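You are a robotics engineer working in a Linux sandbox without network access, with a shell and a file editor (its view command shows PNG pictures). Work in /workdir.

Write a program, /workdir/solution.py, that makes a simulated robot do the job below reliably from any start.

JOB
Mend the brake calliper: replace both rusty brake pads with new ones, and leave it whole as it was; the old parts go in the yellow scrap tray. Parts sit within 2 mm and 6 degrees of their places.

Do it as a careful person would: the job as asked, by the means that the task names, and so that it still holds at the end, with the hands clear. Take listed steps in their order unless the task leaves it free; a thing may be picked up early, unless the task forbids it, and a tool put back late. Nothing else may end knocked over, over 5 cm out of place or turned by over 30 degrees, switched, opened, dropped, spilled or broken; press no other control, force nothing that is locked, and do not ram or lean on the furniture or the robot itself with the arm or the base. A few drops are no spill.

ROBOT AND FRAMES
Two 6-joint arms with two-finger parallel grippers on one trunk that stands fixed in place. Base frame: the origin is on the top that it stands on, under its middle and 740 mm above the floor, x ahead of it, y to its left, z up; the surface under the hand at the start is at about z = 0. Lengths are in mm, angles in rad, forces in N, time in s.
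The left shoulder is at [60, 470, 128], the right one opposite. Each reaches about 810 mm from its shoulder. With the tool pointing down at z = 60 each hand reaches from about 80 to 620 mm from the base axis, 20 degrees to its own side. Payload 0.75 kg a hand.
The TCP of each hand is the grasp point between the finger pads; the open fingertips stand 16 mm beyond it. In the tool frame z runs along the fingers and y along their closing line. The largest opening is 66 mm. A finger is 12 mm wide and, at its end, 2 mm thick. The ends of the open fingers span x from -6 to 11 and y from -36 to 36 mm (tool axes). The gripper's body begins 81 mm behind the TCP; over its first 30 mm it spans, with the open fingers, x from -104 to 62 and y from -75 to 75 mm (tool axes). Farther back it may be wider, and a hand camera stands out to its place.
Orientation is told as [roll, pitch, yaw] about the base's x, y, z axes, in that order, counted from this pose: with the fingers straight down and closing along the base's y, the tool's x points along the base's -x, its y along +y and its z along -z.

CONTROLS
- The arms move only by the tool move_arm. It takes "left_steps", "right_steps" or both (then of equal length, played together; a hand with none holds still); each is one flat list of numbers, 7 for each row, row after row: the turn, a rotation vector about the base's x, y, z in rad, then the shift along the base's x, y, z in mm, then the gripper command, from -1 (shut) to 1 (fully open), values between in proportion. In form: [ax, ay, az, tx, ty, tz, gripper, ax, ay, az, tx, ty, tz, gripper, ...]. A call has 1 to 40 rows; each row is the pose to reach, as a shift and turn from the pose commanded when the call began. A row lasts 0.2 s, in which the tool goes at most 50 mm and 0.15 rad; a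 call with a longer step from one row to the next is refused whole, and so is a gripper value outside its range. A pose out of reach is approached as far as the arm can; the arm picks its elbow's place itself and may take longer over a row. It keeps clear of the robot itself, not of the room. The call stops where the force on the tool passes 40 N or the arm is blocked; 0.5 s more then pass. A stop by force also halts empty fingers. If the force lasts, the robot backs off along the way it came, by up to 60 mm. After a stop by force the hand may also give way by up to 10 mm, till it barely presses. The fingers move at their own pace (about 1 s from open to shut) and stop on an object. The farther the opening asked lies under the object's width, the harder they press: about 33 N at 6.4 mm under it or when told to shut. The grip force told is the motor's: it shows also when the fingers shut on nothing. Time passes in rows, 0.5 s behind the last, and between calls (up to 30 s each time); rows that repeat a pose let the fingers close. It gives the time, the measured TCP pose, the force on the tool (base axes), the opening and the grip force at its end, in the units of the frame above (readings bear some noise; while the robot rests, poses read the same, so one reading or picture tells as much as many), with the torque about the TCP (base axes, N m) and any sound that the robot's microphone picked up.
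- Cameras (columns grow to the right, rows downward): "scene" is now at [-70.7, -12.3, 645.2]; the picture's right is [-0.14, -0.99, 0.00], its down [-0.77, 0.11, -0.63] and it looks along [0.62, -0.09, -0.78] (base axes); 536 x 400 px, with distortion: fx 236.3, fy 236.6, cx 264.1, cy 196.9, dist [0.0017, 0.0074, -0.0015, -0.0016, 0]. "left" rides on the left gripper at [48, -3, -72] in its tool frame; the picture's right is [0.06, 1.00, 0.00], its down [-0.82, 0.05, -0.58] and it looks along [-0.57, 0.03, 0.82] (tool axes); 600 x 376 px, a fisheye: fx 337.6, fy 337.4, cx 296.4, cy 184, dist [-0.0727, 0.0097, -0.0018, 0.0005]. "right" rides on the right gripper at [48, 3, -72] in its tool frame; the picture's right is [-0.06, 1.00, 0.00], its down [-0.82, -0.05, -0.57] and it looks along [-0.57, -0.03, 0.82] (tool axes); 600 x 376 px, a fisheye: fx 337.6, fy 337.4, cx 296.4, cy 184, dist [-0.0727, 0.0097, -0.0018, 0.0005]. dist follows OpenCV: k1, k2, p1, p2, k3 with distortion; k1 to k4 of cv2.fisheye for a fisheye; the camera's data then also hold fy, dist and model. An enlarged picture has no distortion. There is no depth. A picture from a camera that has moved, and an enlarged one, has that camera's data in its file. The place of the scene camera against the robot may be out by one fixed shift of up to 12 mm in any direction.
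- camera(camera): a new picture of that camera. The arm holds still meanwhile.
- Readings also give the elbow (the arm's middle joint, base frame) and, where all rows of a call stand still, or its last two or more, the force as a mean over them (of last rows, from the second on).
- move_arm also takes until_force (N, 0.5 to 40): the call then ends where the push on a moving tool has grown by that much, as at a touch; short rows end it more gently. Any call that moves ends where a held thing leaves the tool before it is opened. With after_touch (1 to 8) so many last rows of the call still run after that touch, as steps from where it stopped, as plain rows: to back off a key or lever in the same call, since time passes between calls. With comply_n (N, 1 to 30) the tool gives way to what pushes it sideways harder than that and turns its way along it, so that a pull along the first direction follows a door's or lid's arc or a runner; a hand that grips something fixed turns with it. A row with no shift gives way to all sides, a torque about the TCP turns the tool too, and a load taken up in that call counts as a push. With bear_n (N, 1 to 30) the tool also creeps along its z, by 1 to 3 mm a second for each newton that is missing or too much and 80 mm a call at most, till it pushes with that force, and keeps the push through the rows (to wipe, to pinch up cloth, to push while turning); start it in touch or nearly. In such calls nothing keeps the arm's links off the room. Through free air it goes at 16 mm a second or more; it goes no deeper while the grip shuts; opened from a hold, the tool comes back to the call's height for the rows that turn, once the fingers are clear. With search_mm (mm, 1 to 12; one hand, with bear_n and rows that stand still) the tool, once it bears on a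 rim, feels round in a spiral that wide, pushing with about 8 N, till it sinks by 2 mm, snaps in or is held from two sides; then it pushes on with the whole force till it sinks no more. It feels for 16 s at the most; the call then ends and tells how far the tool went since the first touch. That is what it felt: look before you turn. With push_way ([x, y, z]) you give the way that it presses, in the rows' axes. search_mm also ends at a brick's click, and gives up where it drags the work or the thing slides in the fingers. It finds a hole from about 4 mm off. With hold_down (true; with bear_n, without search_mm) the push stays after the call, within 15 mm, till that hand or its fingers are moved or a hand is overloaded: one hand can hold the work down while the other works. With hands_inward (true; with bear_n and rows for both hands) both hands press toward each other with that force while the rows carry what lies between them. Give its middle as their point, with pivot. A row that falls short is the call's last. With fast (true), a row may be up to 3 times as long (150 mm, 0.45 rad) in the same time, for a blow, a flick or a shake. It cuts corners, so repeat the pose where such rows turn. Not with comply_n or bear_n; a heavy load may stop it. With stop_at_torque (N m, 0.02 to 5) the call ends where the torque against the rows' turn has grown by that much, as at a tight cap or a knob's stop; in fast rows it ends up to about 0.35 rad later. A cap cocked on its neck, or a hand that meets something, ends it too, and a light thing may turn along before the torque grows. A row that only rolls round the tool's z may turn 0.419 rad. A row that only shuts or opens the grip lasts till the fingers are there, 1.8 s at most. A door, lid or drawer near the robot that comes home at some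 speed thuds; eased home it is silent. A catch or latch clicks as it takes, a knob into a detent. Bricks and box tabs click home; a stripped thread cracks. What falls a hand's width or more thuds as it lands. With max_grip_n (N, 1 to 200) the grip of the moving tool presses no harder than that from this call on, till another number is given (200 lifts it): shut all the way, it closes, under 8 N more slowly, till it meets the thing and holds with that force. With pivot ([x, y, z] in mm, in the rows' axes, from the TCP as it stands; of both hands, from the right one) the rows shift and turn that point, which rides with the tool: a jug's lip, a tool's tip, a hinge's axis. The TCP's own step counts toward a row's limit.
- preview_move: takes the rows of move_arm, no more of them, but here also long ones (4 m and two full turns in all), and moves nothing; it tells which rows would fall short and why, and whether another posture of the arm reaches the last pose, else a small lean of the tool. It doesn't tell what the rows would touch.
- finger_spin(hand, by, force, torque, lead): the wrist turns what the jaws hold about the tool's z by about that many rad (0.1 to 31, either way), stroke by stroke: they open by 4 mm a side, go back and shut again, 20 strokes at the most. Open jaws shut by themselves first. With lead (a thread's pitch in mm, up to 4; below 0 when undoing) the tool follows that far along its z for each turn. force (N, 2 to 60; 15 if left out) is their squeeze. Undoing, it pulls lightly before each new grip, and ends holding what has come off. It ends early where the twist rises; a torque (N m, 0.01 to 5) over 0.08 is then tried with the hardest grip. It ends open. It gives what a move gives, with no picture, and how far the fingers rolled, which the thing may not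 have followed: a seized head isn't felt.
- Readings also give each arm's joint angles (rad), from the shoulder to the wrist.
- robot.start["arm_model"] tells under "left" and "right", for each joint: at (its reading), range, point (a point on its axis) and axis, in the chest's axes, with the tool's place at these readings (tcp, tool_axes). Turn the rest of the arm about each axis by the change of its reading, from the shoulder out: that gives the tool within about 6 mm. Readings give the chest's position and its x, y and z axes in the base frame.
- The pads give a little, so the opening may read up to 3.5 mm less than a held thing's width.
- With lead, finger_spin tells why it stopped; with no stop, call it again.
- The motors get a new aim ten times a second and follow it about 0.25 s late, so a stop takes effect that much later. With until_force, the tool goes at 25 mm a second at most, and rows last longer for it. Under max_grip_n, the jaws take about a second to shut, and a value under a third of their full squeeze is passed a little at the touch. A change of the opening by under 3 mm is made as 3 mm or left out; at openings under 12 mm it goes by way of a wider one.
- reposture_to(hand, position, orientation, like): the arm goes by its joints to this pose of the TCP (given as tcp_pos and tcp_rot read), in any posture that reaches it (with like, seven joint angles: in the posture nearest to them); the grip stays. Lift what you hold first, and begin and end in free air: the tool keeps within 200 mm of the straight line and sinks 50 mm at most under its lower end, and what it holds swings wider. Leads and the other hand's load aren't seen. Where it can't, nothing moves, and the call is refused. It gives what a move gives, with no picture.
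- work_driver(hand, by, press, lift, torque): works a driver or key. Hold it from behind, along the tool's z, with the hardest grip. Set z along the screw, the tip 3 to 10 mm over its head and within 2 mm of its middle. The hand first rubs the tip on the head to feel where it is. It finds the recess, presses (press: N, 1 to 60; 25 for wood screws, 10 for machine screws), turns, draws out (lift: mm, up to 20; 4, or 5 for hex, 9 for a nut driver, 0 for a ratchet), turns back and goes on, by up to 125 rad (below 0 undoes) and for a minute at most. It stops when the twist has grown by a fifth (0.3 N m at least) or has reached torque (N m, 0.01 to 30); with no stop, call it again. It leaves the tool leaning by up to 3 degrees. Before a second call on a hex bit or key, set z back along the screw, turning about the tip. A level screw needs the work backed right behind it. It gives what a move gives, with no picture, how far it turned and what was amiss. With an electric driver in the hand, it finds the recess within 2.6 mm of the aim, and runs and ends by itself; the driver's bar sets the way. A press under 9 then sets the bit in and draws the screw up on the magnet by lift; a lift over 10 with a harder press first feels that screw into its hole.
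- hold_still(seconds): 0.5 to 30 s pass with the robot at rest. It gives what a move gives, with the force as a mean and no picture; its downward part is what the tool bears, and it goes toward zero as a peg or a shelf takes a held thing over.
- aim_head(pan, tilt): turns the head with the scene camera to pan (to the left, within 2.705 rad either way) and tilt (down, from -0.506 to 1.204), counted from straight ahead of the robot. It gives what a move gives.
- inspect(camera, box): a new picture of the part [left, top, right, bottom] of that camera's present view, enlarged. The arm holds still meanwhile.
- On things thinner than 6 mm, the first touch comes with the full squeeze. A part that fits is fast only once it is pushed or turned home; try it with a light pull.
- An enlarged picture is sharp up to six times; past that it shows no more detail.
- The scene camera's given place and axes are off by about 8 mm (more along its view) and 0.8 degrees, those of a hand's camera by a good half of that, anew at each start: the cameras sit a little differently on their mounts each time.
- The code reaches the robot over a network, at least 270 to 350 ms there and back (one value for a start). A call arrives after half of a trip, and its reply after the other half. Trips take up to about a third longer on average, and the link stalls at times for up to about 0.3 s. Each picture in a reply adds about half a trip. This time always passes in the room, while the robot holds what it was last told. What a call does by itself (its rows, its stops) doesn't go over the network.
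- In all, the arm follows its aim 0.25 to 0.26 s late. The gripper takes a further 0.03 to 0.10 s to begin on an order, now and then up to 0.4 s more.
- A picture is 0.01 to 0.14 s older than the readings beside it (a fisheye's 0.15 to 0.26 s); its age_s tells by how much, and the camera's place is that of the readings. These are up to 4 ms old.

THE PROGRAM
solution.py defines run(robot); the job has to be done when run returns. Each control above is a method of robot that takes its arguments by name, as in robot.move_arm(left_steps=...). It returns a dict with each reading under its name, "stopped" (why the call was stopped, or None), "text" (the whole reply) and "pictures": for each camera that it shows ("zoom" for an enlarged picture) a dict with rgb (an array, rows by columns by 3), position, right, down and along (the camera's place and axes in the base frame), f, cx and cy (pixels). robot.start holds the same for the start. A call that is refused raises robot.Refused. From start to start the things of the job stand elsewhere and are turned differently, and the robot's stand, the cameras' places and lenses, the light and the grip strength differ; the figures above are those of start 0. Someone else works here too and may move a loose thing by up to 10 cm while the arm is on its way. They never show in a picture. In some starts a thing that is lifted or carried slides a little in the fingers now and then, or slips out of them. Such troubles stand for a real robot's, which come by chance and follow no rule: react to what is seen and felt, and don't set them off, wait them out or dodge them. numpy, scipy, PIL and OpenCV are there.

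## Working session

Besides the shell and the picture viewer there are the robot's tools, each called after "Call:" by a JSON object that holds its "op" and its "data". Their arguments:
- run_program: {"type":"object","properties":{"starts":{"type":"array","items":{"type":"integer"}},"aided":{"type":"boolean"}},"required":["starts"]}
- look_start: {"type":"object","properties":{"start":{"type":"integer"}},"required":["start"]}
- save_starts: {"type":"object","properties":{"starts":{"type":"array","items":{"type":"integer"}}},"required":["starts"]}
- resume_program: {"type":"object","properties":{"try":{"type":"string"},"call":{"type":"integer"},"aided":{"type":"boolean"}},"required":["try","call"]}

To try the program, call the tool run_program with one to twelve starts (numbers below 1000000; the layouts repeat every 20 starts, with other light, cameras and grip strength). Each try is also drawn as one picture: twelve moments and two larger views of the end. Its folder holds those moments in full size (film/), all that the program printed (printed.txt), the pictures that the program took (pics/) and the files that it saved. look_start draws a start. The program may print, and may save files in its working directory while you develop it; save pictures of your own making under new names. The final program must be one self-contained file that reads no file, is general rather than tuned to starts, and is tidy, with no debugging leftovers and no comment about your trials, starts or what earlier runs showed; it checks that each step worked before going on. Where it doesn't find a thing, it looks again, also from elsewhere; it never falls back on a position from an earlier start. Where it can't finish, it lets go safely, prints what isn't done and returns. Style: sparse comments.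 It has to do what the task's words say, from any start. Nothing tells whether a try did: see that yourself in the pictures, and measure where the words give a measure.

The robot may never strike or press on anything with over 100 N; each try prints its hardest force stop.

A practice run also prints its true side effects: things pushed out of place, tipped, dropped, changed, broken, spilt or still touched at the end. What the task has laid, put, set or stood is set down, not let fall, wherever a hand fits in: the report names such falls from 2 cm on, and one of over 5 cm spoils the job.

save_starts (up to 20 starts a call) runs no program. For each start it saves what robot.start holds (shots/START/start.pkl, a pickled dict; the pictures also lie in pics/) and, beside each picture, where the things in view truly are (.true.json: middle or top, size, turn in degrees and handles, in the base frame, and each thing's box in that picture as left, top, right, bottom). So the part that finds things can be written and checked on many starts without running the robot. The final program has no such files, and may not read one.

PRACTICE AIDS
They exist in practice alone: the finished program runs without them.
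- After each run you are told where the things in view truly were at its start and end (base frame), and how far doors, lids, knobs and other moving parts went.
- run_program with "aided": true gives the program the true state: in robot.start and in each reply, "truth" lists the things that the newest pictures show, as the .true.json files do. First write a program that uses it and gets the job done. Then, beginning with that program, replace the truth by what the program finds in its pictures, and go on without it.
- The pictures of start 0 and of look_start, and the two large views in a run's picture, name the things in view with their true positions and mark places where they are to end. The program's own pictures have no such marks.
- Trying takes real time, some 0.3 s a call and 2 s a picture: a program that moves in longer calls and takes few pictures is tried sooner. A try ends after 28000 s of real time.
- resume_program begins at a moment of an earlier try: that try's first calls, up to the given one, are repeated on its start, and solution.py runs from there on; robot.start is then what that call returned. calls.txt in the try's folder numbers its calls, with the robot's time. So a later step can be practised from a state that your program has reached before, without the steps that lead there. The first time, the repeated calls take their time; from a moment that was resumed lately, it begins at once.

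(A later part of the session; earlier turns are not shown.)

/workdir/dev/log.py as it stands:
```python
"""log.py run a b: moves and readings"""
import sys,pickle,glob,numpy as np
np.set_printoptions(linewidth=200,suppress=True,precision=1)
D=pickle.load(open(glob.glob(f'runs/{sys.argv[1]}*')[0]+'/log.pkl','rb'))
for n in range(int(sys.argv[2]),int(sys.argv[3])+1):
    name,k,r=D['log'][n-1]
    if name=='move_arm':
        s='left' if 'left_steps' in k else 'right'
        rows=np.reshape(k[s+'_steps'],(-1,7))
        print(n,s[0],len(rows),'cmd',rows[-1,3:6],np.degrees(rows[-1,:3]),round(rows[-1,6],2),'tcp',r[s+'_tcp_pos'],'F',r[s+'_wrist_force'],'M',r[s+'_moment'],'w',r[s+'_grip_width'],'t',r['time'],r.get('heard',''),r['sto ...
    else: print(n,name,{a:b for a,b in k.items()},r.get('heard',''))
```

Call:
{"op": "run_program", "data": {"starts": [91,72,63,100,102,104,105,107,111,112]}}

```text
start 91: the program ran to its end; ended at 548 s after 377 calls; force stops 0; side effects: none; picture: runs/028_start91/film.png
truly, at the start (base frame, mm): new brake pad middle [367.0, -190.0, 31.0], turned 98.0 degrees; new brake pad middle [374.0, -238.0, 31.0], turned -82.0 degrees; pad pin middle [345.0, 23.0, 81.0], turned -90.0 degrees; rusty brake pad middle [345.0, 36.0, 66.0], turned 90.0 degrees; rusty brake pad middle [345.0, 24.0, 66.0], turned -90.0 degrees; yellow scrap tray top [325.0, 250.0, 4.0], turned -90.0 degrees; pin rest middle [275.0, -156.0, 7.0], turned -90.0 degrees; pad stand middle [371.0, -214.0, 10.0], turned -82.0 degrees; scrap tray middle [325.0, 250.0, 14.0], turned -90.0 degrees; leaflet middle [568.0, -98.0, 133.0], turned -89.0 degrees; roller weight middle [296.0, -516.0, 16.0], turned 0.0 degrees; roller weight middle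 [354.0, -516.0, 16.0], turned -180.0 degrees; slide guide middle [423.0, -500.0, 9.0], turned 0.0 degrees
truly, at the end (base frame, mm): new brake pad middle [346.0, 36.0, 66.0], turned 90.0 degrees; new brake pad middle [345.0, 24.0, 66.0], turned -90.0 degrees; pad pin middle [345.0, 23.0, 81.0], turned -1.0 degrees; rusty brake pad middle [325.0, 289.0, 8.0], turned 90.0 degrees; rusty brake pad middle [324.0, 214.0, 8.0], turned -102.0 degrees; yellow scrap tray top [325.0, 250.0, 4.0], turned -90.0 degrees; roller weight middle [296.0, -516.0, 16.0], turned 0.0 degrees; roller weight middle [296.0, -560.0, 16.0], turned 0.0 degrees; roller weight middle [354.0, -516.0, 16.0], turned -180.0 degrees; roller board middle [325.0, -560.0, 4.0], turned -90.0 degrees; roller weight middle [354.0, -560.0, 16.0], turned -180.0 degrees; roller weight middle [296.0, -604.0, 16.0], turned 0.0 degrees; scrap tray middle [325.0, 250.0, 14.0], turned -90.0 degrees; slide guide middle [423.0, -500.0, 9.0], turned 0.0 degrees; roller weight middle [354.0, -604.0, 16.0], turned -180.0 degrees; slide guide middle [423.0, -550.0, 9.0], turned 0.0 degrees
Done.
calls 377 pictures 115

start 72: the program ran to its end; ended at 492 s after 351 calls; force stops 0; side effects: none; picture: runs/028_start72/film.png
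truly, at the start (base frame, mm): new brake pad middle [370.0, -291.0, 31.0], turned 81.0 degrees; new brake pad middle [362.0, -337.0, 31.0], turned -99.0 degrees; pad pin middle [345.0, -77.0, 81.0], turned -90.0 degrees; rusty brake pad middle [345.0, -64.0, 66.0], turned 90.0 degrees; rusty brake pad middle [345.0, -76.0, 66.0], turned -90.0 degrees; yellow scrap tray top [325.0, 150.0, 4.0], turned -90.0 degrees; scrap tray middle [325.0, 150.0, 14.0], turned -90.0 degrees; pad stand middle [366.0, -314.0, 10.0], turned -99.0 degrees; pin rest middle [275.0, -256.0, 7.0], turned -90.0 degrees; leaflet middle [590.0, -92.0, 133.0], turned -84.0 degrees; roller weight middle [354.0, -616.0, 16.0], turned -180.0 degrees; slide guide middle [424.0, -600.0, 9.0], turned 0.0 degrees; roller weight middle [297.0, -616.0, 16.0], turned 0.0 degrees
truly, at the end (base frame, mm): new brake pad middle [345.0, -63.0, 66.0], turned 90.0 degrees; new brake pad middle [345.0, -76.0, 66.0], turned -90.0 degrees; pad pin middle [345.0, -77.0, 81.0], turned -95.0 degrees; rusty brake pad middle [324.0, 181.0, 8.0], turned 108.0 degrees; rusty brake pad middle [324.0, 112.0, 8.0], turned -86.0 degrees; yellow scrap tray top [325.0, 150.0, 4.0], turned -90.0 degrees; pad stand middle [366.0, -314.0, 10.0], turned -99.0 degrees; pin rest middle [276.0, -256.0, 7.0], turned -90.0 degrees; roller weight middle [297.0, -616.0, 16.0], turned 0.0 degrees; bolt block middle [315.0, 635.0, 8.0], turned -90.0 degrees; roller weight middle [354.0, -616.0, 16.0], turned -180.0 degrees; spring bolt middle [375.0, 635.0, 15.0], turned -90.0 degrees; roller weight middle [297.0, -660.0, 16.0], turned 0.0 degrees; roller board middle [325.0, -660.0, 4.0], turned -90.0 degrees; slide guide middle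 [424.0, -600.0, 9.0], turned 0.0 degrees; roller weight middle [297.0, -704.0, 16.0], turned 0.0 degrees
Done.
calls 351 pictures 104

start 63: the program ran to its end; ended at 540 s after 368 calls; force stops 0; side effects: none; picture: runs/028_start63/film.png
truly, at the start (base frame, mm): new brake pad middle [197.0, -232.0, 31.0], turned 66.0 degrees; new brake pad middle [178.0, -275.0, 31.0], turned -114.0 degrees; pad pin middle [145.0, -77.0, 81.0], turned -90.0 degrees; rusty brake pad middle [145.0, -64.0, 66.0], turned 90.0 degrees; rusty brake pad middle [145.0, -76.0, 66.0], turned -90.0 degrees; yellow scrap tray top [125.0, 150.0, 4.0], turned -90.0 degrees; leaflet middle [371.0, -180.0, 133.0], turned -90.0 degrees; pad stand middle [188.0, -253.0, 10.0], turned -114.0 degrees; slide guide middle [224.0, -600.0, 9.0], turned 0.0 degrees; spring bolt middle [175.0, 635.0, 15.0], turned -90.0 degrees; pin rest middle [75.0, -256.0, 7.0], turned -90.0 degrees; roller weight middle [154.0, -616.0, 16.0], turned -180.0 degrees; slide guide middle [224.0, -650.0, 9.0], turned 0.0 degrees; spring bolt middle [135.0, 635.0, 15.0], turned -90.0 degrees; roller weight middle [97.0, -616.0, 16.0], turned 0.0 degrees; roller weight middle [154.0, -660.0, 16.0], turned -180.0 degrees
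truly, at the end (base frame, mm): new brake pad middle [144.0, -64.0, 66.0], turned 90.0 degrees; new brake pad middle [145.0, -76.0, 66.0], turned -90.0 degrees; pad pin middle [145.0, -77.0, 81.0], turned -49.0 degrees; rusty brake pad middle [125.0, 177.0, 8.0], turned -83.0 degrees; rusty brake pad middle [126.0, 119.0, 8.0], turned -51.0 degrees; yellow scrap tray top [125.0, 150.0, 4.0], turned -90.0 degrees; pad stand middle [188.0, -253.0, 10.0], turned -115.0 degrees; slide guide middle [224.0, -600.0, 9.0], turned 0.0 degrees; spring bolt middle [175.0, 635.0, 15.0], turned -90.0 degrees; roller weight middle [154.0, -616.0, 16.0], turned -180.0 degrees; spring bolt middle [135.0, 635.0, 15.0], turned -90.0 degrees; leaflet middle [371.0, -180.0, 133.0], turned -90.0 degrees; slide guide middle [224.0, -650.0, 9.0], turned 0.0 degrees; roller weight middle [97.0, -616.0, 16.0], turned 0.0 degrees; bolt block middle [115.0, 635.0, 8.0], turned -90.0 degrees; pin rest middle [75.0, -255.0, 7.0], turned -90.0 degrees
   STOPPED 229 move_arm stopped in row 6 (right hand): the held thing left the tool; the commanded pose is now the measured one
   TROUBLE 229 stopped in row 6 (right hand): the held thing left the tool; the commanded pose is now the measured one 
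Done.
calls 368 pictures 110

start 100: the program ran to its end; ended at 454 s after 327 calls; force stops 0; side effects: none; picture: runs/028_start100/film.png
truly, at the start (base frame, mm): new brake pad middle [249.0, -272.0, 31.0], turned 81.0 degrees; new brake pad middle [241.0, -319.0, 31.0], turned -99.0 degrees; pad pin middle [245.0, -77.0, 81.0], turned -90.0 degrees; rusty brake pad middle [245.0, -64.0, 66.0], turned 90.0 degrees; rusty brake pad middle [245.0, -76.0, 66.0], turned -90.0 degrees; yellow scrap tray top [225.0, 150.0, 4.0], turned -90.0 degrees; leaflet middle [478.0, -204.0, 133.0], turned -85.0 degrees; pad stand middle [245.0, -296.0, 10.0], turned -99.0 degrees; pin rest middle [175.0, -256.0, 7.0], turned -90.0 degrees; spring bolt middle [275.0, 635.0, 15.0], turned -90.0 degrees; spring bolt middle [235.0, 635.0, 15.0], turned -90.0 degrees; spring bolt middle [195.0, 635.0, 15.0], turned -90.0 degrees; bolt block middle [215.0, 635.0, 8.0], turned -90.0 degrees; spring bolt middle [155.0, 635.0, 15.0], turned -90.0 degrees; steel plate middle [310.0, 745.0, 13.0], turned -90.0 degrees; plate rest middle [310.0, 745.0, 6.0], turned -90.0 degrees
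truly, at the end (base frame, mm): new brake pad middle [245.0, -64.0, 66.0], turned 90.0 degrees; new brake pad middle [244.0, -76.0, 66.0], turned -90.0 degrees; pad pin middle [245.0, -77.0, 81.0], turned 180.0 degrees; rusty brake pad middle [223.0, 177.0, 8.0], turned -93.0 degrees; rusty brake pad middle [222.0, 114.0, 8.0], turned -101.0 degrees; yellow scrap tray top [225.0, 150.0, 4.0], turned -90.0 degrees; pad stand middle [245.0, -296.0, 10.0], turned -100.0 degrees; spring bolt middle [235.0, 635.0, 15.0], turned -90.0 degrees; pin rest middle [175.0, -256.0, 7.0], turned -90.0 degrees; spring bolt middle [195.0, 635.0, 15.0], turned -90.0 degrees; spring bolt middle [275.0, 635.0, 15.0], turned -90.0 degrees; roller weight middle [254.0, -616.0, 16.0], turned -180.0 degrees; bolt block middle [215.0, 635.0, 8.0], turned -90.0 degrees; spring bolt middle [155.0, 635.0, 15.0], turned -90.0 degrees; roller weight middle [197.0, -616.0, 16.0], turned 0.0 degrees; slide guide middle [324.0, -600.0, 9.0], turned 0.0 degrees
Done.
calls 327 pictures 103

start 102: the program ran to its end; ended at 486 s after 354 calls; force stops 0; side effects: none; picture: runs/028_start102/film.png
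truly, at the start (base frame, mm): new brake pad middle [316.0, -162.0, 31.0], turned 108.0 degrees; new brake pad middle [331.0, -207.0, 31.0], turned -72.0 degrees; pad pin middle [295.0, 23.0, 81.0], turned -90.0 degrees; rusty brake pad middle [295.0, 36.0, 66.0], turned 90.0 degrees; rusty brake pad middle [295.0, 24.0, 66.0], turned -90.0 degrees; yellow scrap tray top [275.0, 250.0, 4.0], turned -90.0 degrees; pad stand middle [324.0, -185.0, 10.0], turned -72.0 degrees; scrap tray middle [275.0, 250.0, 14.0], turned -90.0 degrees; pin rest middle [225.0, -156.0, 7.0], turned -90.0 degrees; leaflet middle [555.0, -116.0, 133.0], turned -85.0 degrees; slide guide middle [374.0, -500.0, 9.0], turned 0.0 degrees; roller weight middle [304.0, -516.0, 16.0], turned -180.0 degrees
truly, at the end (base frame, mm): new brake pad middle [295.0, 36.0, 65.0], turned 90.0 degrees; new brake pad middle [295.0, 24.0, 66.0], turned -90.0 degrees; pad pin middle [295.0, 22.0, 81.0], turned -180.0 degrees; rusty brake pad middle [277.0, 282.0, 8.0], turned 125.0 degrees; rusty brake pad middle [277.0, 215.0, 8.0], turned -150.0 degrees; yellow scrap tray top [275.0, 250.0, 4.0], turned -90.0 degrees; roller weight middle [247.0, -516.0, 16.0], turned 0.0 degrees; roller weight middle [304.0, -516.0, 16.0], turned -180.0 degrees; roller weight middle [247.0, -560.0, 16.0], turned 0.0 degrees; roller weight middle [304.0, -560.0, 16.0], turned -180.0 degrees; roller board middle [275.0, -560.0, 4.0], turned -90.0 degrees; slide guide middle [374.0, -500.0, 9.0], turned 0.0 degrees; roller weight middle [247.0, -604.0, 16.0], turned 0.0 degrees; scrap tray middle [275.0, 250.0, 14.0], turned -90.0 degrees; roller weight middle [304.0, -604.0, 16.0], turned -180.0 degrees; slide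 guide middle [374.0, -550.0, 9.0], turned 0.0 degrees
Done.
calls 354 pictures 105

start 104: the program ran to its end; ended at 493 s after 332 calls; force stops 0; side effects: none; picture: runs/028_start104/film.png
truly, at the start (base frame, mm): new brake pad middle [296.0, -165.0, 31.0], turned 53.0 degrees; new brake pad middle [268.0, -203.0, 31.0], turned -127.0 degrees; pad pin middle [245.0, 23.0, 81.0], turned -90.0 degrees; rusty brake pad middle [245.0, 36.0, 66.0], turned 90.0 degrees; rusty brake pad middle [245.0, 24.0, 66.0], turned -90.0 degrees; yellow scrap tray top [225.0, 250.0, 4.0], turned -90.0 degrees; pad stand middle [282.0, -184.0, 10.0], turned -127.0 degrees; leaflet middle [501.0, -139.0, 133.0], turned -82.0 degrees; pin rest middle [175.0, -156.0, 7.0], turned -90.0 degrees; scrap tray middle [225.0, 250.0, 14.0], turned -90.0 degrees; slide guide middle [324.0, -500.0, 9.0], turned 0.0 degrees; roller weight middle [254.0, -516.0, 16.0], turned -180.0 degrees; roller weight middle [197.0, -516.0, 16.0], turned 0.0 degrees
truly, at the end (base frame, mm): new brake pad middle [245.0, 36.0, 65.0], turned 90.0 degrees; new brake pad middle [246.0, 24.0, 66.0], turned -90.0 degrees; pad pin middle [245.0, 23.0, 81.0], turned 39.0 degrees; rusty brake pad middle [226.0, 285.0, 8.0], turned 93.0 degrees; rusty brake pad middle [226.0, 215.0, 8.0], turned -130.0 degrees; yellow scrap tray top [225.0, 250.0, 4.0], turned -90.0 degrees; roller weight middle [254.0, -516.0, 16.0], turned -180.0 degrees; roller weight middle [197.0, -516.0, 16.0], turned 0.0 degrees; slide guide middle [324.0, -500.0, 9.0], turned 0.0 degrees; roller weight middle [254.0, -560.0, 16.0], turned -180.0 degrees; roller weight middle [197.0, -560.0,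 16.0], turned 0.0 degrees; roller board middle [225.0, -560.0, 4.0], turned -90.0 degrees; slide guide middle [324.0, -550.0, 9.0], turned 0.0 degrees; scrap tray middle [225.0, 250.0, 14.0], turned -90.0 degrees; roller weight middle [254.0, -604.0, 16.0], turned -180.0 degrees; roller weight middle [197.0, -604.0, 16.0], turned 0.0 degrees
Done.
calls 332 pictures 99

start 105: the program ran to its end; ended at 486 s after 361 calls; force stops 0; side effects: none; picture: runs/028_start105/film.png
truly, at the start (base frame, mm): new brake pad middle [232.0, -201.0, 31.0], turned 109.0 degrees; new brake pad middle [248.0, -246.0, 31.0], turned -71.0 degrees; pad pin middle [195.0, -77.0, 81.0], turned -90.0 degrees; rusty brake pad middle [195.0, -64.0, 66.0], turned 90.0 degrees; rusty brake pad middle [195.0, -76.0, 66.0], turned -90.0 degrees; yellow scrap tray top [175.0, 150.0, 4.0], turned -90.0 degrees; leaflet middle [414.0, -216.0, 133.0], turned -94.0 degrees; pad stand middle [240.0, -224.0, 10.0], turned -71.0 degrees; spring bolt middle [225.0, 635.0, 15.0], turned -90.0 degrees; spring bolt middle [185.0, 635.0, 15.0], turned -90.0 degrees; pin rest middle [125.0, -256.0, 7.0], turned -90.0 degrees; spring bolt middle [145.0, 635.0, 15.0], turned -90.0 degrees; bolt block middle [165.0, 635.0, 8.0], turned -90.0 degrees; spring bolt middle [105.0, 635.0, 15.0], turned -90.0 degrees; steel plate middle [260.0, 745.0, 13.0], turned -90.0 degrees; plate rest middle [260.0, 745.0, 6.0], turned -90.0 degrees
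truly, at the end (base frame, mm): new brake pad middle [195.0, -64.0, 66.0], turned 90.0 degrees; new brake pad middle [195.0, -76.0, 66.0], turned -90.0 degrees; pad pin middle [195.0, -77.0, 81.0], turned 7.0 degrees; rusty brake pad middle [172.0, 180.0, 8.0], turned 121.0 degrees; rusty brake pad middle [173.0, 118.0, 8.0], turned -74.0 degrees; yellow scrap tray top [175.0, 150.0, 4.0], turned -90.0 degrees; slide guide middle [274.0, -600.0, 9.0], turned 0.0 degrees; roller weight middle [204.0, -616.0, 16.0], turned -180.0 degrees; pad stand middle [240.0, -225.0, 10.0], turned -71.0 degrees; roller weight middle [147.0, -616.0, 16.0], turned 0.0 degrees; pin rest middle [125.0, -255.0, 7.0], turned -89.0 degrees; bolt block middle [165.0, 635.0, 8.0], turned -90.0 degrees; leaflet middle [414.0, -216.0, 133.0], turned -94.0 degrees; slide guide middle [274.0, -650.0, 9.0], turned 0.0 degrees; roller weight middle [204.0, -660.0, 16.0], turned -180.0 degrees; roller weight middle [147.0, -660.0, 16.0], turned 0.0 degrees
Done.
calls 361 pictures 111

start 107: the program ran to its end; ended at 1751 s after 678 calls; force stops 0; side effects: none; picture: runs/028_start107/film.png
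truly, at the start (base frame, mm): new brake pad middle [331.0, -221.0, 31.0], turned 93.0 degrees; new brake pad middle [333.0, -268.0, 31.0], turned -87.0 degrees; pad pin middle [295.0, -27.0, 81.0], turned -90.0 degrees; rusty brake pad middle [295.0, -14.0, 66.0], turned 90.0 degrees; rusty brake pad middle [295.0, -26.0, 66.0], turned -90.0 degrees; yellow scrap tray top [275.0, 200.0, 4.0], turned -90.0 degrees; scrap tray middle [275.0, 200.0, 14.0], turned -90.0 degrees; pad stand middle [332.0, -244.0, 10.0], turned -87.0 degrees; pin rest middle [225.0, -206.0, 7.0], turned -90.0 degrees; leaflet middle [533.0, -109.0, 133.0], turned -96.0 degrees; slide guide middle [374.0, -550.0, 9.0], turned 0.0 degrees; roller weight middle [304.0, -566.0, 16.0], turned -180.0 degrees; roller weight middle [247.0, -566.0, 16.0], turned 0.0 degrees; slide guide middle [374.0, -600.0, 9.0], turned 0.0 degrees; roller weight middle [304.0, -610.0, 16.0], turned -180.0 degrees; roller weight middle [247.0, -610.0, 16.0], turned 0.0 degrees
truly, at the end (base frame, mm): new brake pad middle [294.0, -14.0, 66.0], turned 90.0 degrees; new brake pad middle [294.0, -26.0, 66.0], turned -90.0 degrees; pad pin middle [295.0, -46.0, 81.0], turned -69.0 degrees; rusty brake pad middle [275.0, 232.0, 8.0], turned 113.0 degrees; rusty brake pad middle [275.0, 164.0, 8.0], turned -113.0 degrees; yellow scrap tray top [275.0, 200.0, 4.0], turned -90.0 degrees; roller weight middle [247.0, -566.0, 16.0], turned 0.0 degrees; roller weight middle [304.0, -566.0, 16.0], turned -180.0 degrees; roller weight middle [247.0, -610.0, 16.0], turned 0.0 degrees; slide guide middle [374.0, -550.0, 9.0], turned 0.0 degrees; roller weight middle [304.0, -610.0, 16.0], turned -180.0 degrees; roller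 board middle [275.0, -610.0, 4.0], turned -90.0 degrees; pad stand middle [332.0, -245.0, 10.0], turned -87.0 degrees; slide guide middle [374.0, -600.0, 9.0], turned 0.0 degrees; pin rest middle [226.0, -203.0, 7.0], turned -90.0 degrees; roller weight middle [304.0, -654.0, 16.0], turned -180.0 degrees
   STOPPED 319 move_arm stopped in row 3 (right hand): the held thing left the tool; the commanded pose is now the measured one
   TROUBLE 319 stopped in row 3 (right hand): the held thing left the tool; the commanded pose is now the measured one 
   TROUBLE 374 the pad pin was not found 0.24 0.28 0.15 0.30 0.14 0.13 0.36 0.16 0.15 0.28 0.10 0.11
   TROUBLE 424 the pad pin was not found 0.24 0.29 0.20 0.15 0.22 0.18 0.36 0.18 0.28 0.17 0.06 0.11
   TROUBLE 475 the pad pin was not found 0.25 0.31 0.16 0.13 0.14 0.11 0.31 0.18 0.19 0.14 0.10 0.07
   TROUBLE 525 the pad pin was not found 0.24 0.27 0.17 0.17 0.16 0.12 0.36 0.13 0.16 0.11 0.29 0.05
   TROUBLE 575 the pad pin was not found 0.23 0.28 0.19 0.32 0.23 0.12 0.36 0.18 0.28 0.16 0.11 0.03
   TROUBLE 625 the pad pin was not found 0.22 0.29 0.41 0.16 0.21 0.13 0.37 0.18 0.16 0.28 0.13 0.12
   TROUBLE 676 the pad pin was not found 0.23 0.29 0.15 0.15 0.33 0.15 0.37 0.13 0.15 0.11 0.27 0.07
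   TROUBLE 676 the pad pin was not found 0.23 0.29 0.15 0.15 0.33 0.15 0.37 0.13 0.15 0.11 0.27 0.07
Gave up: the pad pin was not found
Not done: pin back home
calls 678 pictures 222

start 111: the program ran to its end; ended at 473 s after 328 calls; force stops 0; side effects: none; picture: runs/028_start111/film.png
truly, at the start (base frame, mm): new brake pad middle [367.0, -190.0, 31.0], turned 98.0 degrees; new brake pad middle [374.0, -238.0, 31.0], turned -82.0 degrees; pad pin middle [345.0, 23.0, 81.0], turned -90.0 degrees; rusty brake pad middle [345.0, 36.0, 66.0], turned 90.0 degrees; rusty brake pad middle [345.0, 24.0, 66.0], turned -90.0 degrees; yellow scrap tray top [325.0, 250.0, 4.0], turned -90.0 degrees; pin rest middle [275.0, -156.0, 7.0], turned -90.0 degrees; pad stand middle [371.0, -214.0, 10.0], turned -82.0 degrees; scrap tray middle [325.0, 250.0, 14.0], turned -90.0 degrees; leaflet middle [568.0, -98.0, 133.0], turned -89.0 degrees; roller weight middle [296.0, -516.0, 16.0], turned 0.0 degrees; roller weight middle [354.0, -516.0, 16.0], turned -180.0 degrees; slide guide middle [423.0, -500.0, 9.0], turned 0.0 degrees
truly, at the end (base frame, mm): new brake pad middle [345.0, 36.0, 65.0], turned 90.0 degrees; new brake pad middle [346.0, 24.0, 66.0], turned -90.0 degrees; pad pin middle [345.0, 23.0, 81.0], turned -27.0 degrees; rusty brake pad middle [322.0, 291.0, 8.0], turned 19.0 degrees; rusty brake pad middle [322.0, 212.0, 8.0], turned -100.0 degrees; yellow scrap tray top [325.0, 250.0, 4.0], turned -90.0 degrees; roller weight middle [296.0, -516.0, 16.0], turned 0.0 degrees; roller weight middle [296.0, -560.0, 16.0], turned 0.0 degrees; roller weight middle [354.0, -516.0, 16.0], turned -180.0 degrees; roller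 board middle [325.0, -560.0, 4.0], turned -90.0 degrees; roller weight middle [354.0, -560.0, 16.0], turned -180.0 degrees; roller weight middle [296.0, -604.0, 16.0], turned 0.0 degrees; scrap tray middle [325.0, 250.0, 14.0], turned -90.0 degrees; slide guide middle [423.0, -500.0, 9.0], turned 0.0 degrees; roller weight middle [354.0, -604.0, 16.0], turned -180.0 degrees; slide guide middle [423.0, -550.0, 9.0], turned 0.0 degrees
Done.
calls 328 pictures 101

start 112: the program ran to its end; ended at 462 s after 313 calls; force stops 0; side effects: none; picture: runs/028_start112/film.png
truly, at the start (base frame, mm): new brake pad middle [370.0, -291.0, 31.0], turned 81.0 degrees; new brake pad middle [362.0, -337.0, 31.0], turned -99.0 degrees; pad pin middle [345.0, -77.0, 81.0], turned -90.0 degrees; rusty brake pad middle [345.0, -64.0, 66.0], turned 90.0 degrees; rusty brake pad middle [345.0, -76.0, 66.0], turned -90.0 degrees; yellow scrap tray top [325.0, 150.0, 4.0], turned -90.0 degrees; scrap tray middle [325.0, 150.0, 14.0], turned -90.0 degrees; pin rest middle [275.0, -256.0, 7.0], turned -90.0 degrees; pad stand middle [366.0, -314.0, 10.0], turned -99.0 degrees; leaflet middle [590.0, -92.0, 133.0], turned -84.0 degrees
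truly, at the end (base frame, mm): new brake pad middle [345.0, -64.0, 66.0], turned 90.0 degrees; new brake pad middle [346.0, -76.0, 66.0], turned -90.0 degrees; pad pin middle [345.0, -77.0, 81.0], turned -33.0 degrees; rusty brake pad middle [325.0, 180.0, 8.0], turned 79.0 degrees; rusty brake pad middle [326.0, 112.0, 8.0], turned -99.0 degrees; yellow scrap tray top [325.0, 150.0, 4.0], turned -90.0 degrees; pad stand middle [366.0, -314.0, 10.0], turned -100.0 degrees; pin rest middle [278.0, -254.0, 7.0], turned -90.0 degrees; spring bolt middle [255.0, 635.0, 15.0], turned -90.0 degrees; spring bolt middle [295.0, 635.0, 15.0], turned -90.0 degrees; roller weight middle [297.0, -616.0, 16.0], turned 0.0 degrees; bolt block middle [315.0, 635.0, 8.0], turned -90.0 degrees; roller weight middle [354.0, -616.0, 16.0], turned -180.0 degrees; spring bolt middle [375.0, 635.0, 15.0], turned -90.0 degrees; roller weight middle [297.0, -660.0, 16.0], turned 0.0 degrees; roller board middle [325.0, -660.0, 4.0], turned -90.0 degrees
Done.
calls 313 pictures 96
```

```bash
cd /workdir && python3 dev/log.py 028_start107 300 345 | cut -c1-260
```

```text
300 r 4 cmd [-0.5  5.1  0.1] [ 0. -0.  0.] -1.0 tcp [282.2, -75.0, 97.1] F [-2.1, -6.7, -0.9] M [0.0, 0.01, 0.09] w 12.5 t 458.7  
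301 r 1 cmd [ 0.8 -0.2 -0.2] [-0.  -0.   0.1] -1.0 tcp [282.4, -74.6, 97.4] F [-1.5, -6.6, -0.3] M [0.05, -0.01, 0.07] w 12.5 t 459.9  
302 inspect {'camera': 'right', 'box': [135, 2, 508, 376]} 
303 inspect {'camera': 'right', 'box': [212, 115, 367, 270]} 
304 r 3 cmd [0.3 5.4 0.2] [-0.  -0.  -0.3] -1.0 tcp [282.7, -71.8, 97.2] F [-3.6, -12.0, 0.9] M [0.08, -0.02, 0.15] w 12.5 t 463.0  
305 r 3 cmd [-2.4  5.5  1.3] [ 0.3 -0.1  0.5] -1.0 tcp [283.3, -70.8, 96.7] F [-2.6, -13.2, 0.8] M [-0.09, -0.07, 0.01] w 12.5 t 464.5  
306 r 4 cmd [-4.9  6.2  2.3] [ 0.6 -0.1  0.9] -1.0 tcp [283.3, -68.3, 96.6] F [-1.2, -14.3, -1.4] M [-0.15, 0.05, 0.0] w 12.5 t 466.3  
307 r 4 cmd [-3.2  5.4  1.6] [ 0.3 -0.   0.5] -1.0 tcp [282.9, -64.3, 97.2] F [-1.6, -12.1, 1.3] M [-0.29, 0.07, -0.02] w 12.5 t 468.0  
308 inspect {'camera': 'right', 'box': [211, 114, 367, 270]} 
309 r 4 cmd [-1.4  5.1  0.7] [-0.1  0.4  0.5] -1.0 tcp [283.0, -63.4, 97.0] F [-2.6, -21.0, -0.1] M [0.14, -0.04, -0.02] w 12.5 t 470.5  
310 inspect {'camera': 'right', 'box': [211, 113, 367, 270]} 
311 r 4 cmd [-4.9  5.8  2.3] [0.6 0.  0.9] -1.0 tcp [283.8, -62.7, 96.5] F [-2.1, -19.5, 0.4] M [-0.51, -0.09, -0.37] w 12.5 t 473.1  
312 inspect {'camera': 'right', 'box': [211, 114, 367, 270]} 
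313 r 4 cmd [-5.7  6.   8.9] [ 1.4 -0.2  1. ] -1.0 tcp [283.5, -61.7, 97.5] F [-1.3, -26.1, -4.4] M [-0.01, -0.06, 0.06] w 12.5 t 475.7  
314 inspect {'camera': 'right', 'box': [211, 114, 367, 270]} 
315 r 4 cmd [-5.7  6.1  2.1] [0.6 0.2 1. ] -1.0 tcp [283.0, -59.8, 98.4] F [0.7, -26.0, -7.2] M [-0.32, -0.09, -0.17] w 12.5 t 478.2  
316 inspect {'camera': 'right', 'box': [211, 112, 368, 269]} 
317 r 4 cmd [-6.5  7.5 -3.7] [0.  0.3 1.1] -1.0 tcp [281.8, -53.3, 99.1] F [0.5, -26.7, -2.2] M [-0.34, -0.11, -0.19] w 12.5 t 480.8  
318 inspect {'camera': 'right', 'box': [209, 106, 369, 266]} 
319 r 3 cmd [-3.9 11.4  2.3] [0.7 0.2 0.8] -1.0 tcp [277.9, -40.7, 104.2] F [-1.0, -3.6, -1.0] M [0.1, -0.04, -0.04] w 0.0 t 483.8  stopped in row 3 (right hand): the held thing left the tool; the commanded pose is now the measured one
320 hold_still {'seconds': 1} 
321 hold_still {'seconds': 1} 
322 r 2 cmd [0. 0. 0.] [0. 0. 0.] -0.64 tcp [277.0, -40.5, 103.5] F [-0.1, 2.1, 2.6] M [-0.16, 0.1, -0.12] w 11.8 t 489.1  
323 r 7 cmd [ 1.3  0.6 61.4] [ 0.7 -0.5 -0.2] -0.64 tcp [278.9, -39.3, 155.1] F [0.6, 0.0, -4.4] M [0.13, -0.05, -0.03] w 12.0 t 491.5  
324 r 8 cmd [ 13.3 -30.5   2.8] [-11.8  29.4  -5.5] 1.0 tcp [290.7, -68.9, 169.1] F [-6.0, -7.8, -3.0] M [0.06, -0.05, -0.09] w 65.9 t 494.1  
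325 inspect {'camera': 'right', 'box': [171, 0, 418, 247]} 
326 r 13 cmd [ -58.4 -360.7   49.7] [-1.5  0.4  0.5] 1.0 tcp [236.1, -427.2, 226.9] F [3.6, 1.5, 3.0] M [-0.01, -0.08, -0.09] w 65.9 t 502.7  
327 l 15 cmd [  63.1 -406.3  -50.6] [ 3.2  3.1 -0.8] 1.0 tcp [288.6, 13.4, 162.6] F [-5.4, 10.2, -3.4] M [-0.05, -0.02, -0.03] w 65.7 t 506.6  
328 inspect {'camera': 'left', 'box': [172, 0, 431, 259]} 
329 l 15 cmd [-62.9 406.5  52.4] [-3.  -3.4  0.3] 1.0 tcp [227.1, 415.1, 222.8] F [3.7, -1.7, 3.1] M [0.06, -0.1, 0.06] w 65.7 t 516.1  
330 r 1 cmd [  0.4  -2.5 -13.5] [-1.9  1.2 -0.1] 1.0 tcp [235.6, -430.6, 215.3] F [1.9, -1.9, 3.3] M [0.04, 0.06, 0.1] w 65.9 t 517.2  
331 inspect {'camera': 'scene', 'box': [216, 186, 394, 364]} 
332 r 12 cmd [103.4 332.9 -35.3] [ 1.7 -1.2  0.1] 1.0 tcp [337.2, -101.6, 171.0] F [-5.0, -6.9, -3.0] M [0.07, 0.01, 0.09] w 65.9 t 521.2  
333 inspect {'camera': 'right', 'box': [168, 3, 410, 245]} 
334 r 12 cmd [-104.  -330.8   42.9] [-0.4  0.2 -0.4] 1.0 tcp [235.6, -427.1, 221.0] F [3.2, 2.8, 4.1] M [-0.03, -0.08, -0.11] w 65.9 t 529.9  
335 l 15 cmd [ 110.9 -406.1  -49.1] [-7.3  3.3  0.1] 1.0 tcp [337.3, 14.9, 164.5] F [-6.0, 10.1, -2.9] M [0.0, -0.11, -0.06] w 65.7 t 533.8  
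336 inspect {'camera': 'left', 'box': [176, 0, 431, 255]} 
337 l 15 cmd [-111.8  405.3   48.6] [ 7.1 -3.2 -0.1] 1.0 tcp [226.3, 412.6, 222.8] F [2.3, -2.4, 2.8] M [-0.06, -0.05, 0.09] w 65.7 t 543.1  
338 r 12 cmd [-12.6 368.9  -4.5] [1.3 0.  0.6] 1.0 tcp [222.7, -63.3, 209.1] F [-2.6, -9.4, -3.3] M [-0.02, -0.06, 0.07] w 65.9 t 546.5  
339 inspect {'camera': 'right', 'box': [190, 4, 396, 209]} 
340 r 13 cmd [  10.5 -369.     2.8] [-1.2  0.4 -0.5] 1.0 tcp [234.0, -426.4, 218.8] F [3.6, 2.5, 2.8] M [-0.01, -0.08, -0.08] w 65.9 t 555.3  
341 l 14 cmd [  -6.8 -397.    -3.1] [ 3.9  4.  -0.9] 1.0 tcp [218.1, 21.4, 211.9] F [-3.4, 10.5, -4.7] M [-0.06, 0.01, -0.09] w 65.7 t 559.0  
342 inspect {'camera': 'left', 'box': [200, 2, 408, 209]} 
343 l 14 cmd [  5.4 398.1   3.7] [-3.9 -4.   1.1] 1.0 tcp [224.5, 415.2, 223.3] F [3.3, -1.5, 3.4] M [0.04, -0.09, 0.07] w 65.7 t 567.7  
344 r 17 cmd [  7.4 508.9 -42.9] [21.2  0.   0.8] 1.0 tcp [241.2, 76.2, 164.6] F [-3.5, -11.7, -3.7] M [0.07, 0.0, 0.09] w 65.9 t 572.0  
345 inspect {'camera': 'right', 'box': [171, 0, 413, 241]} 
```

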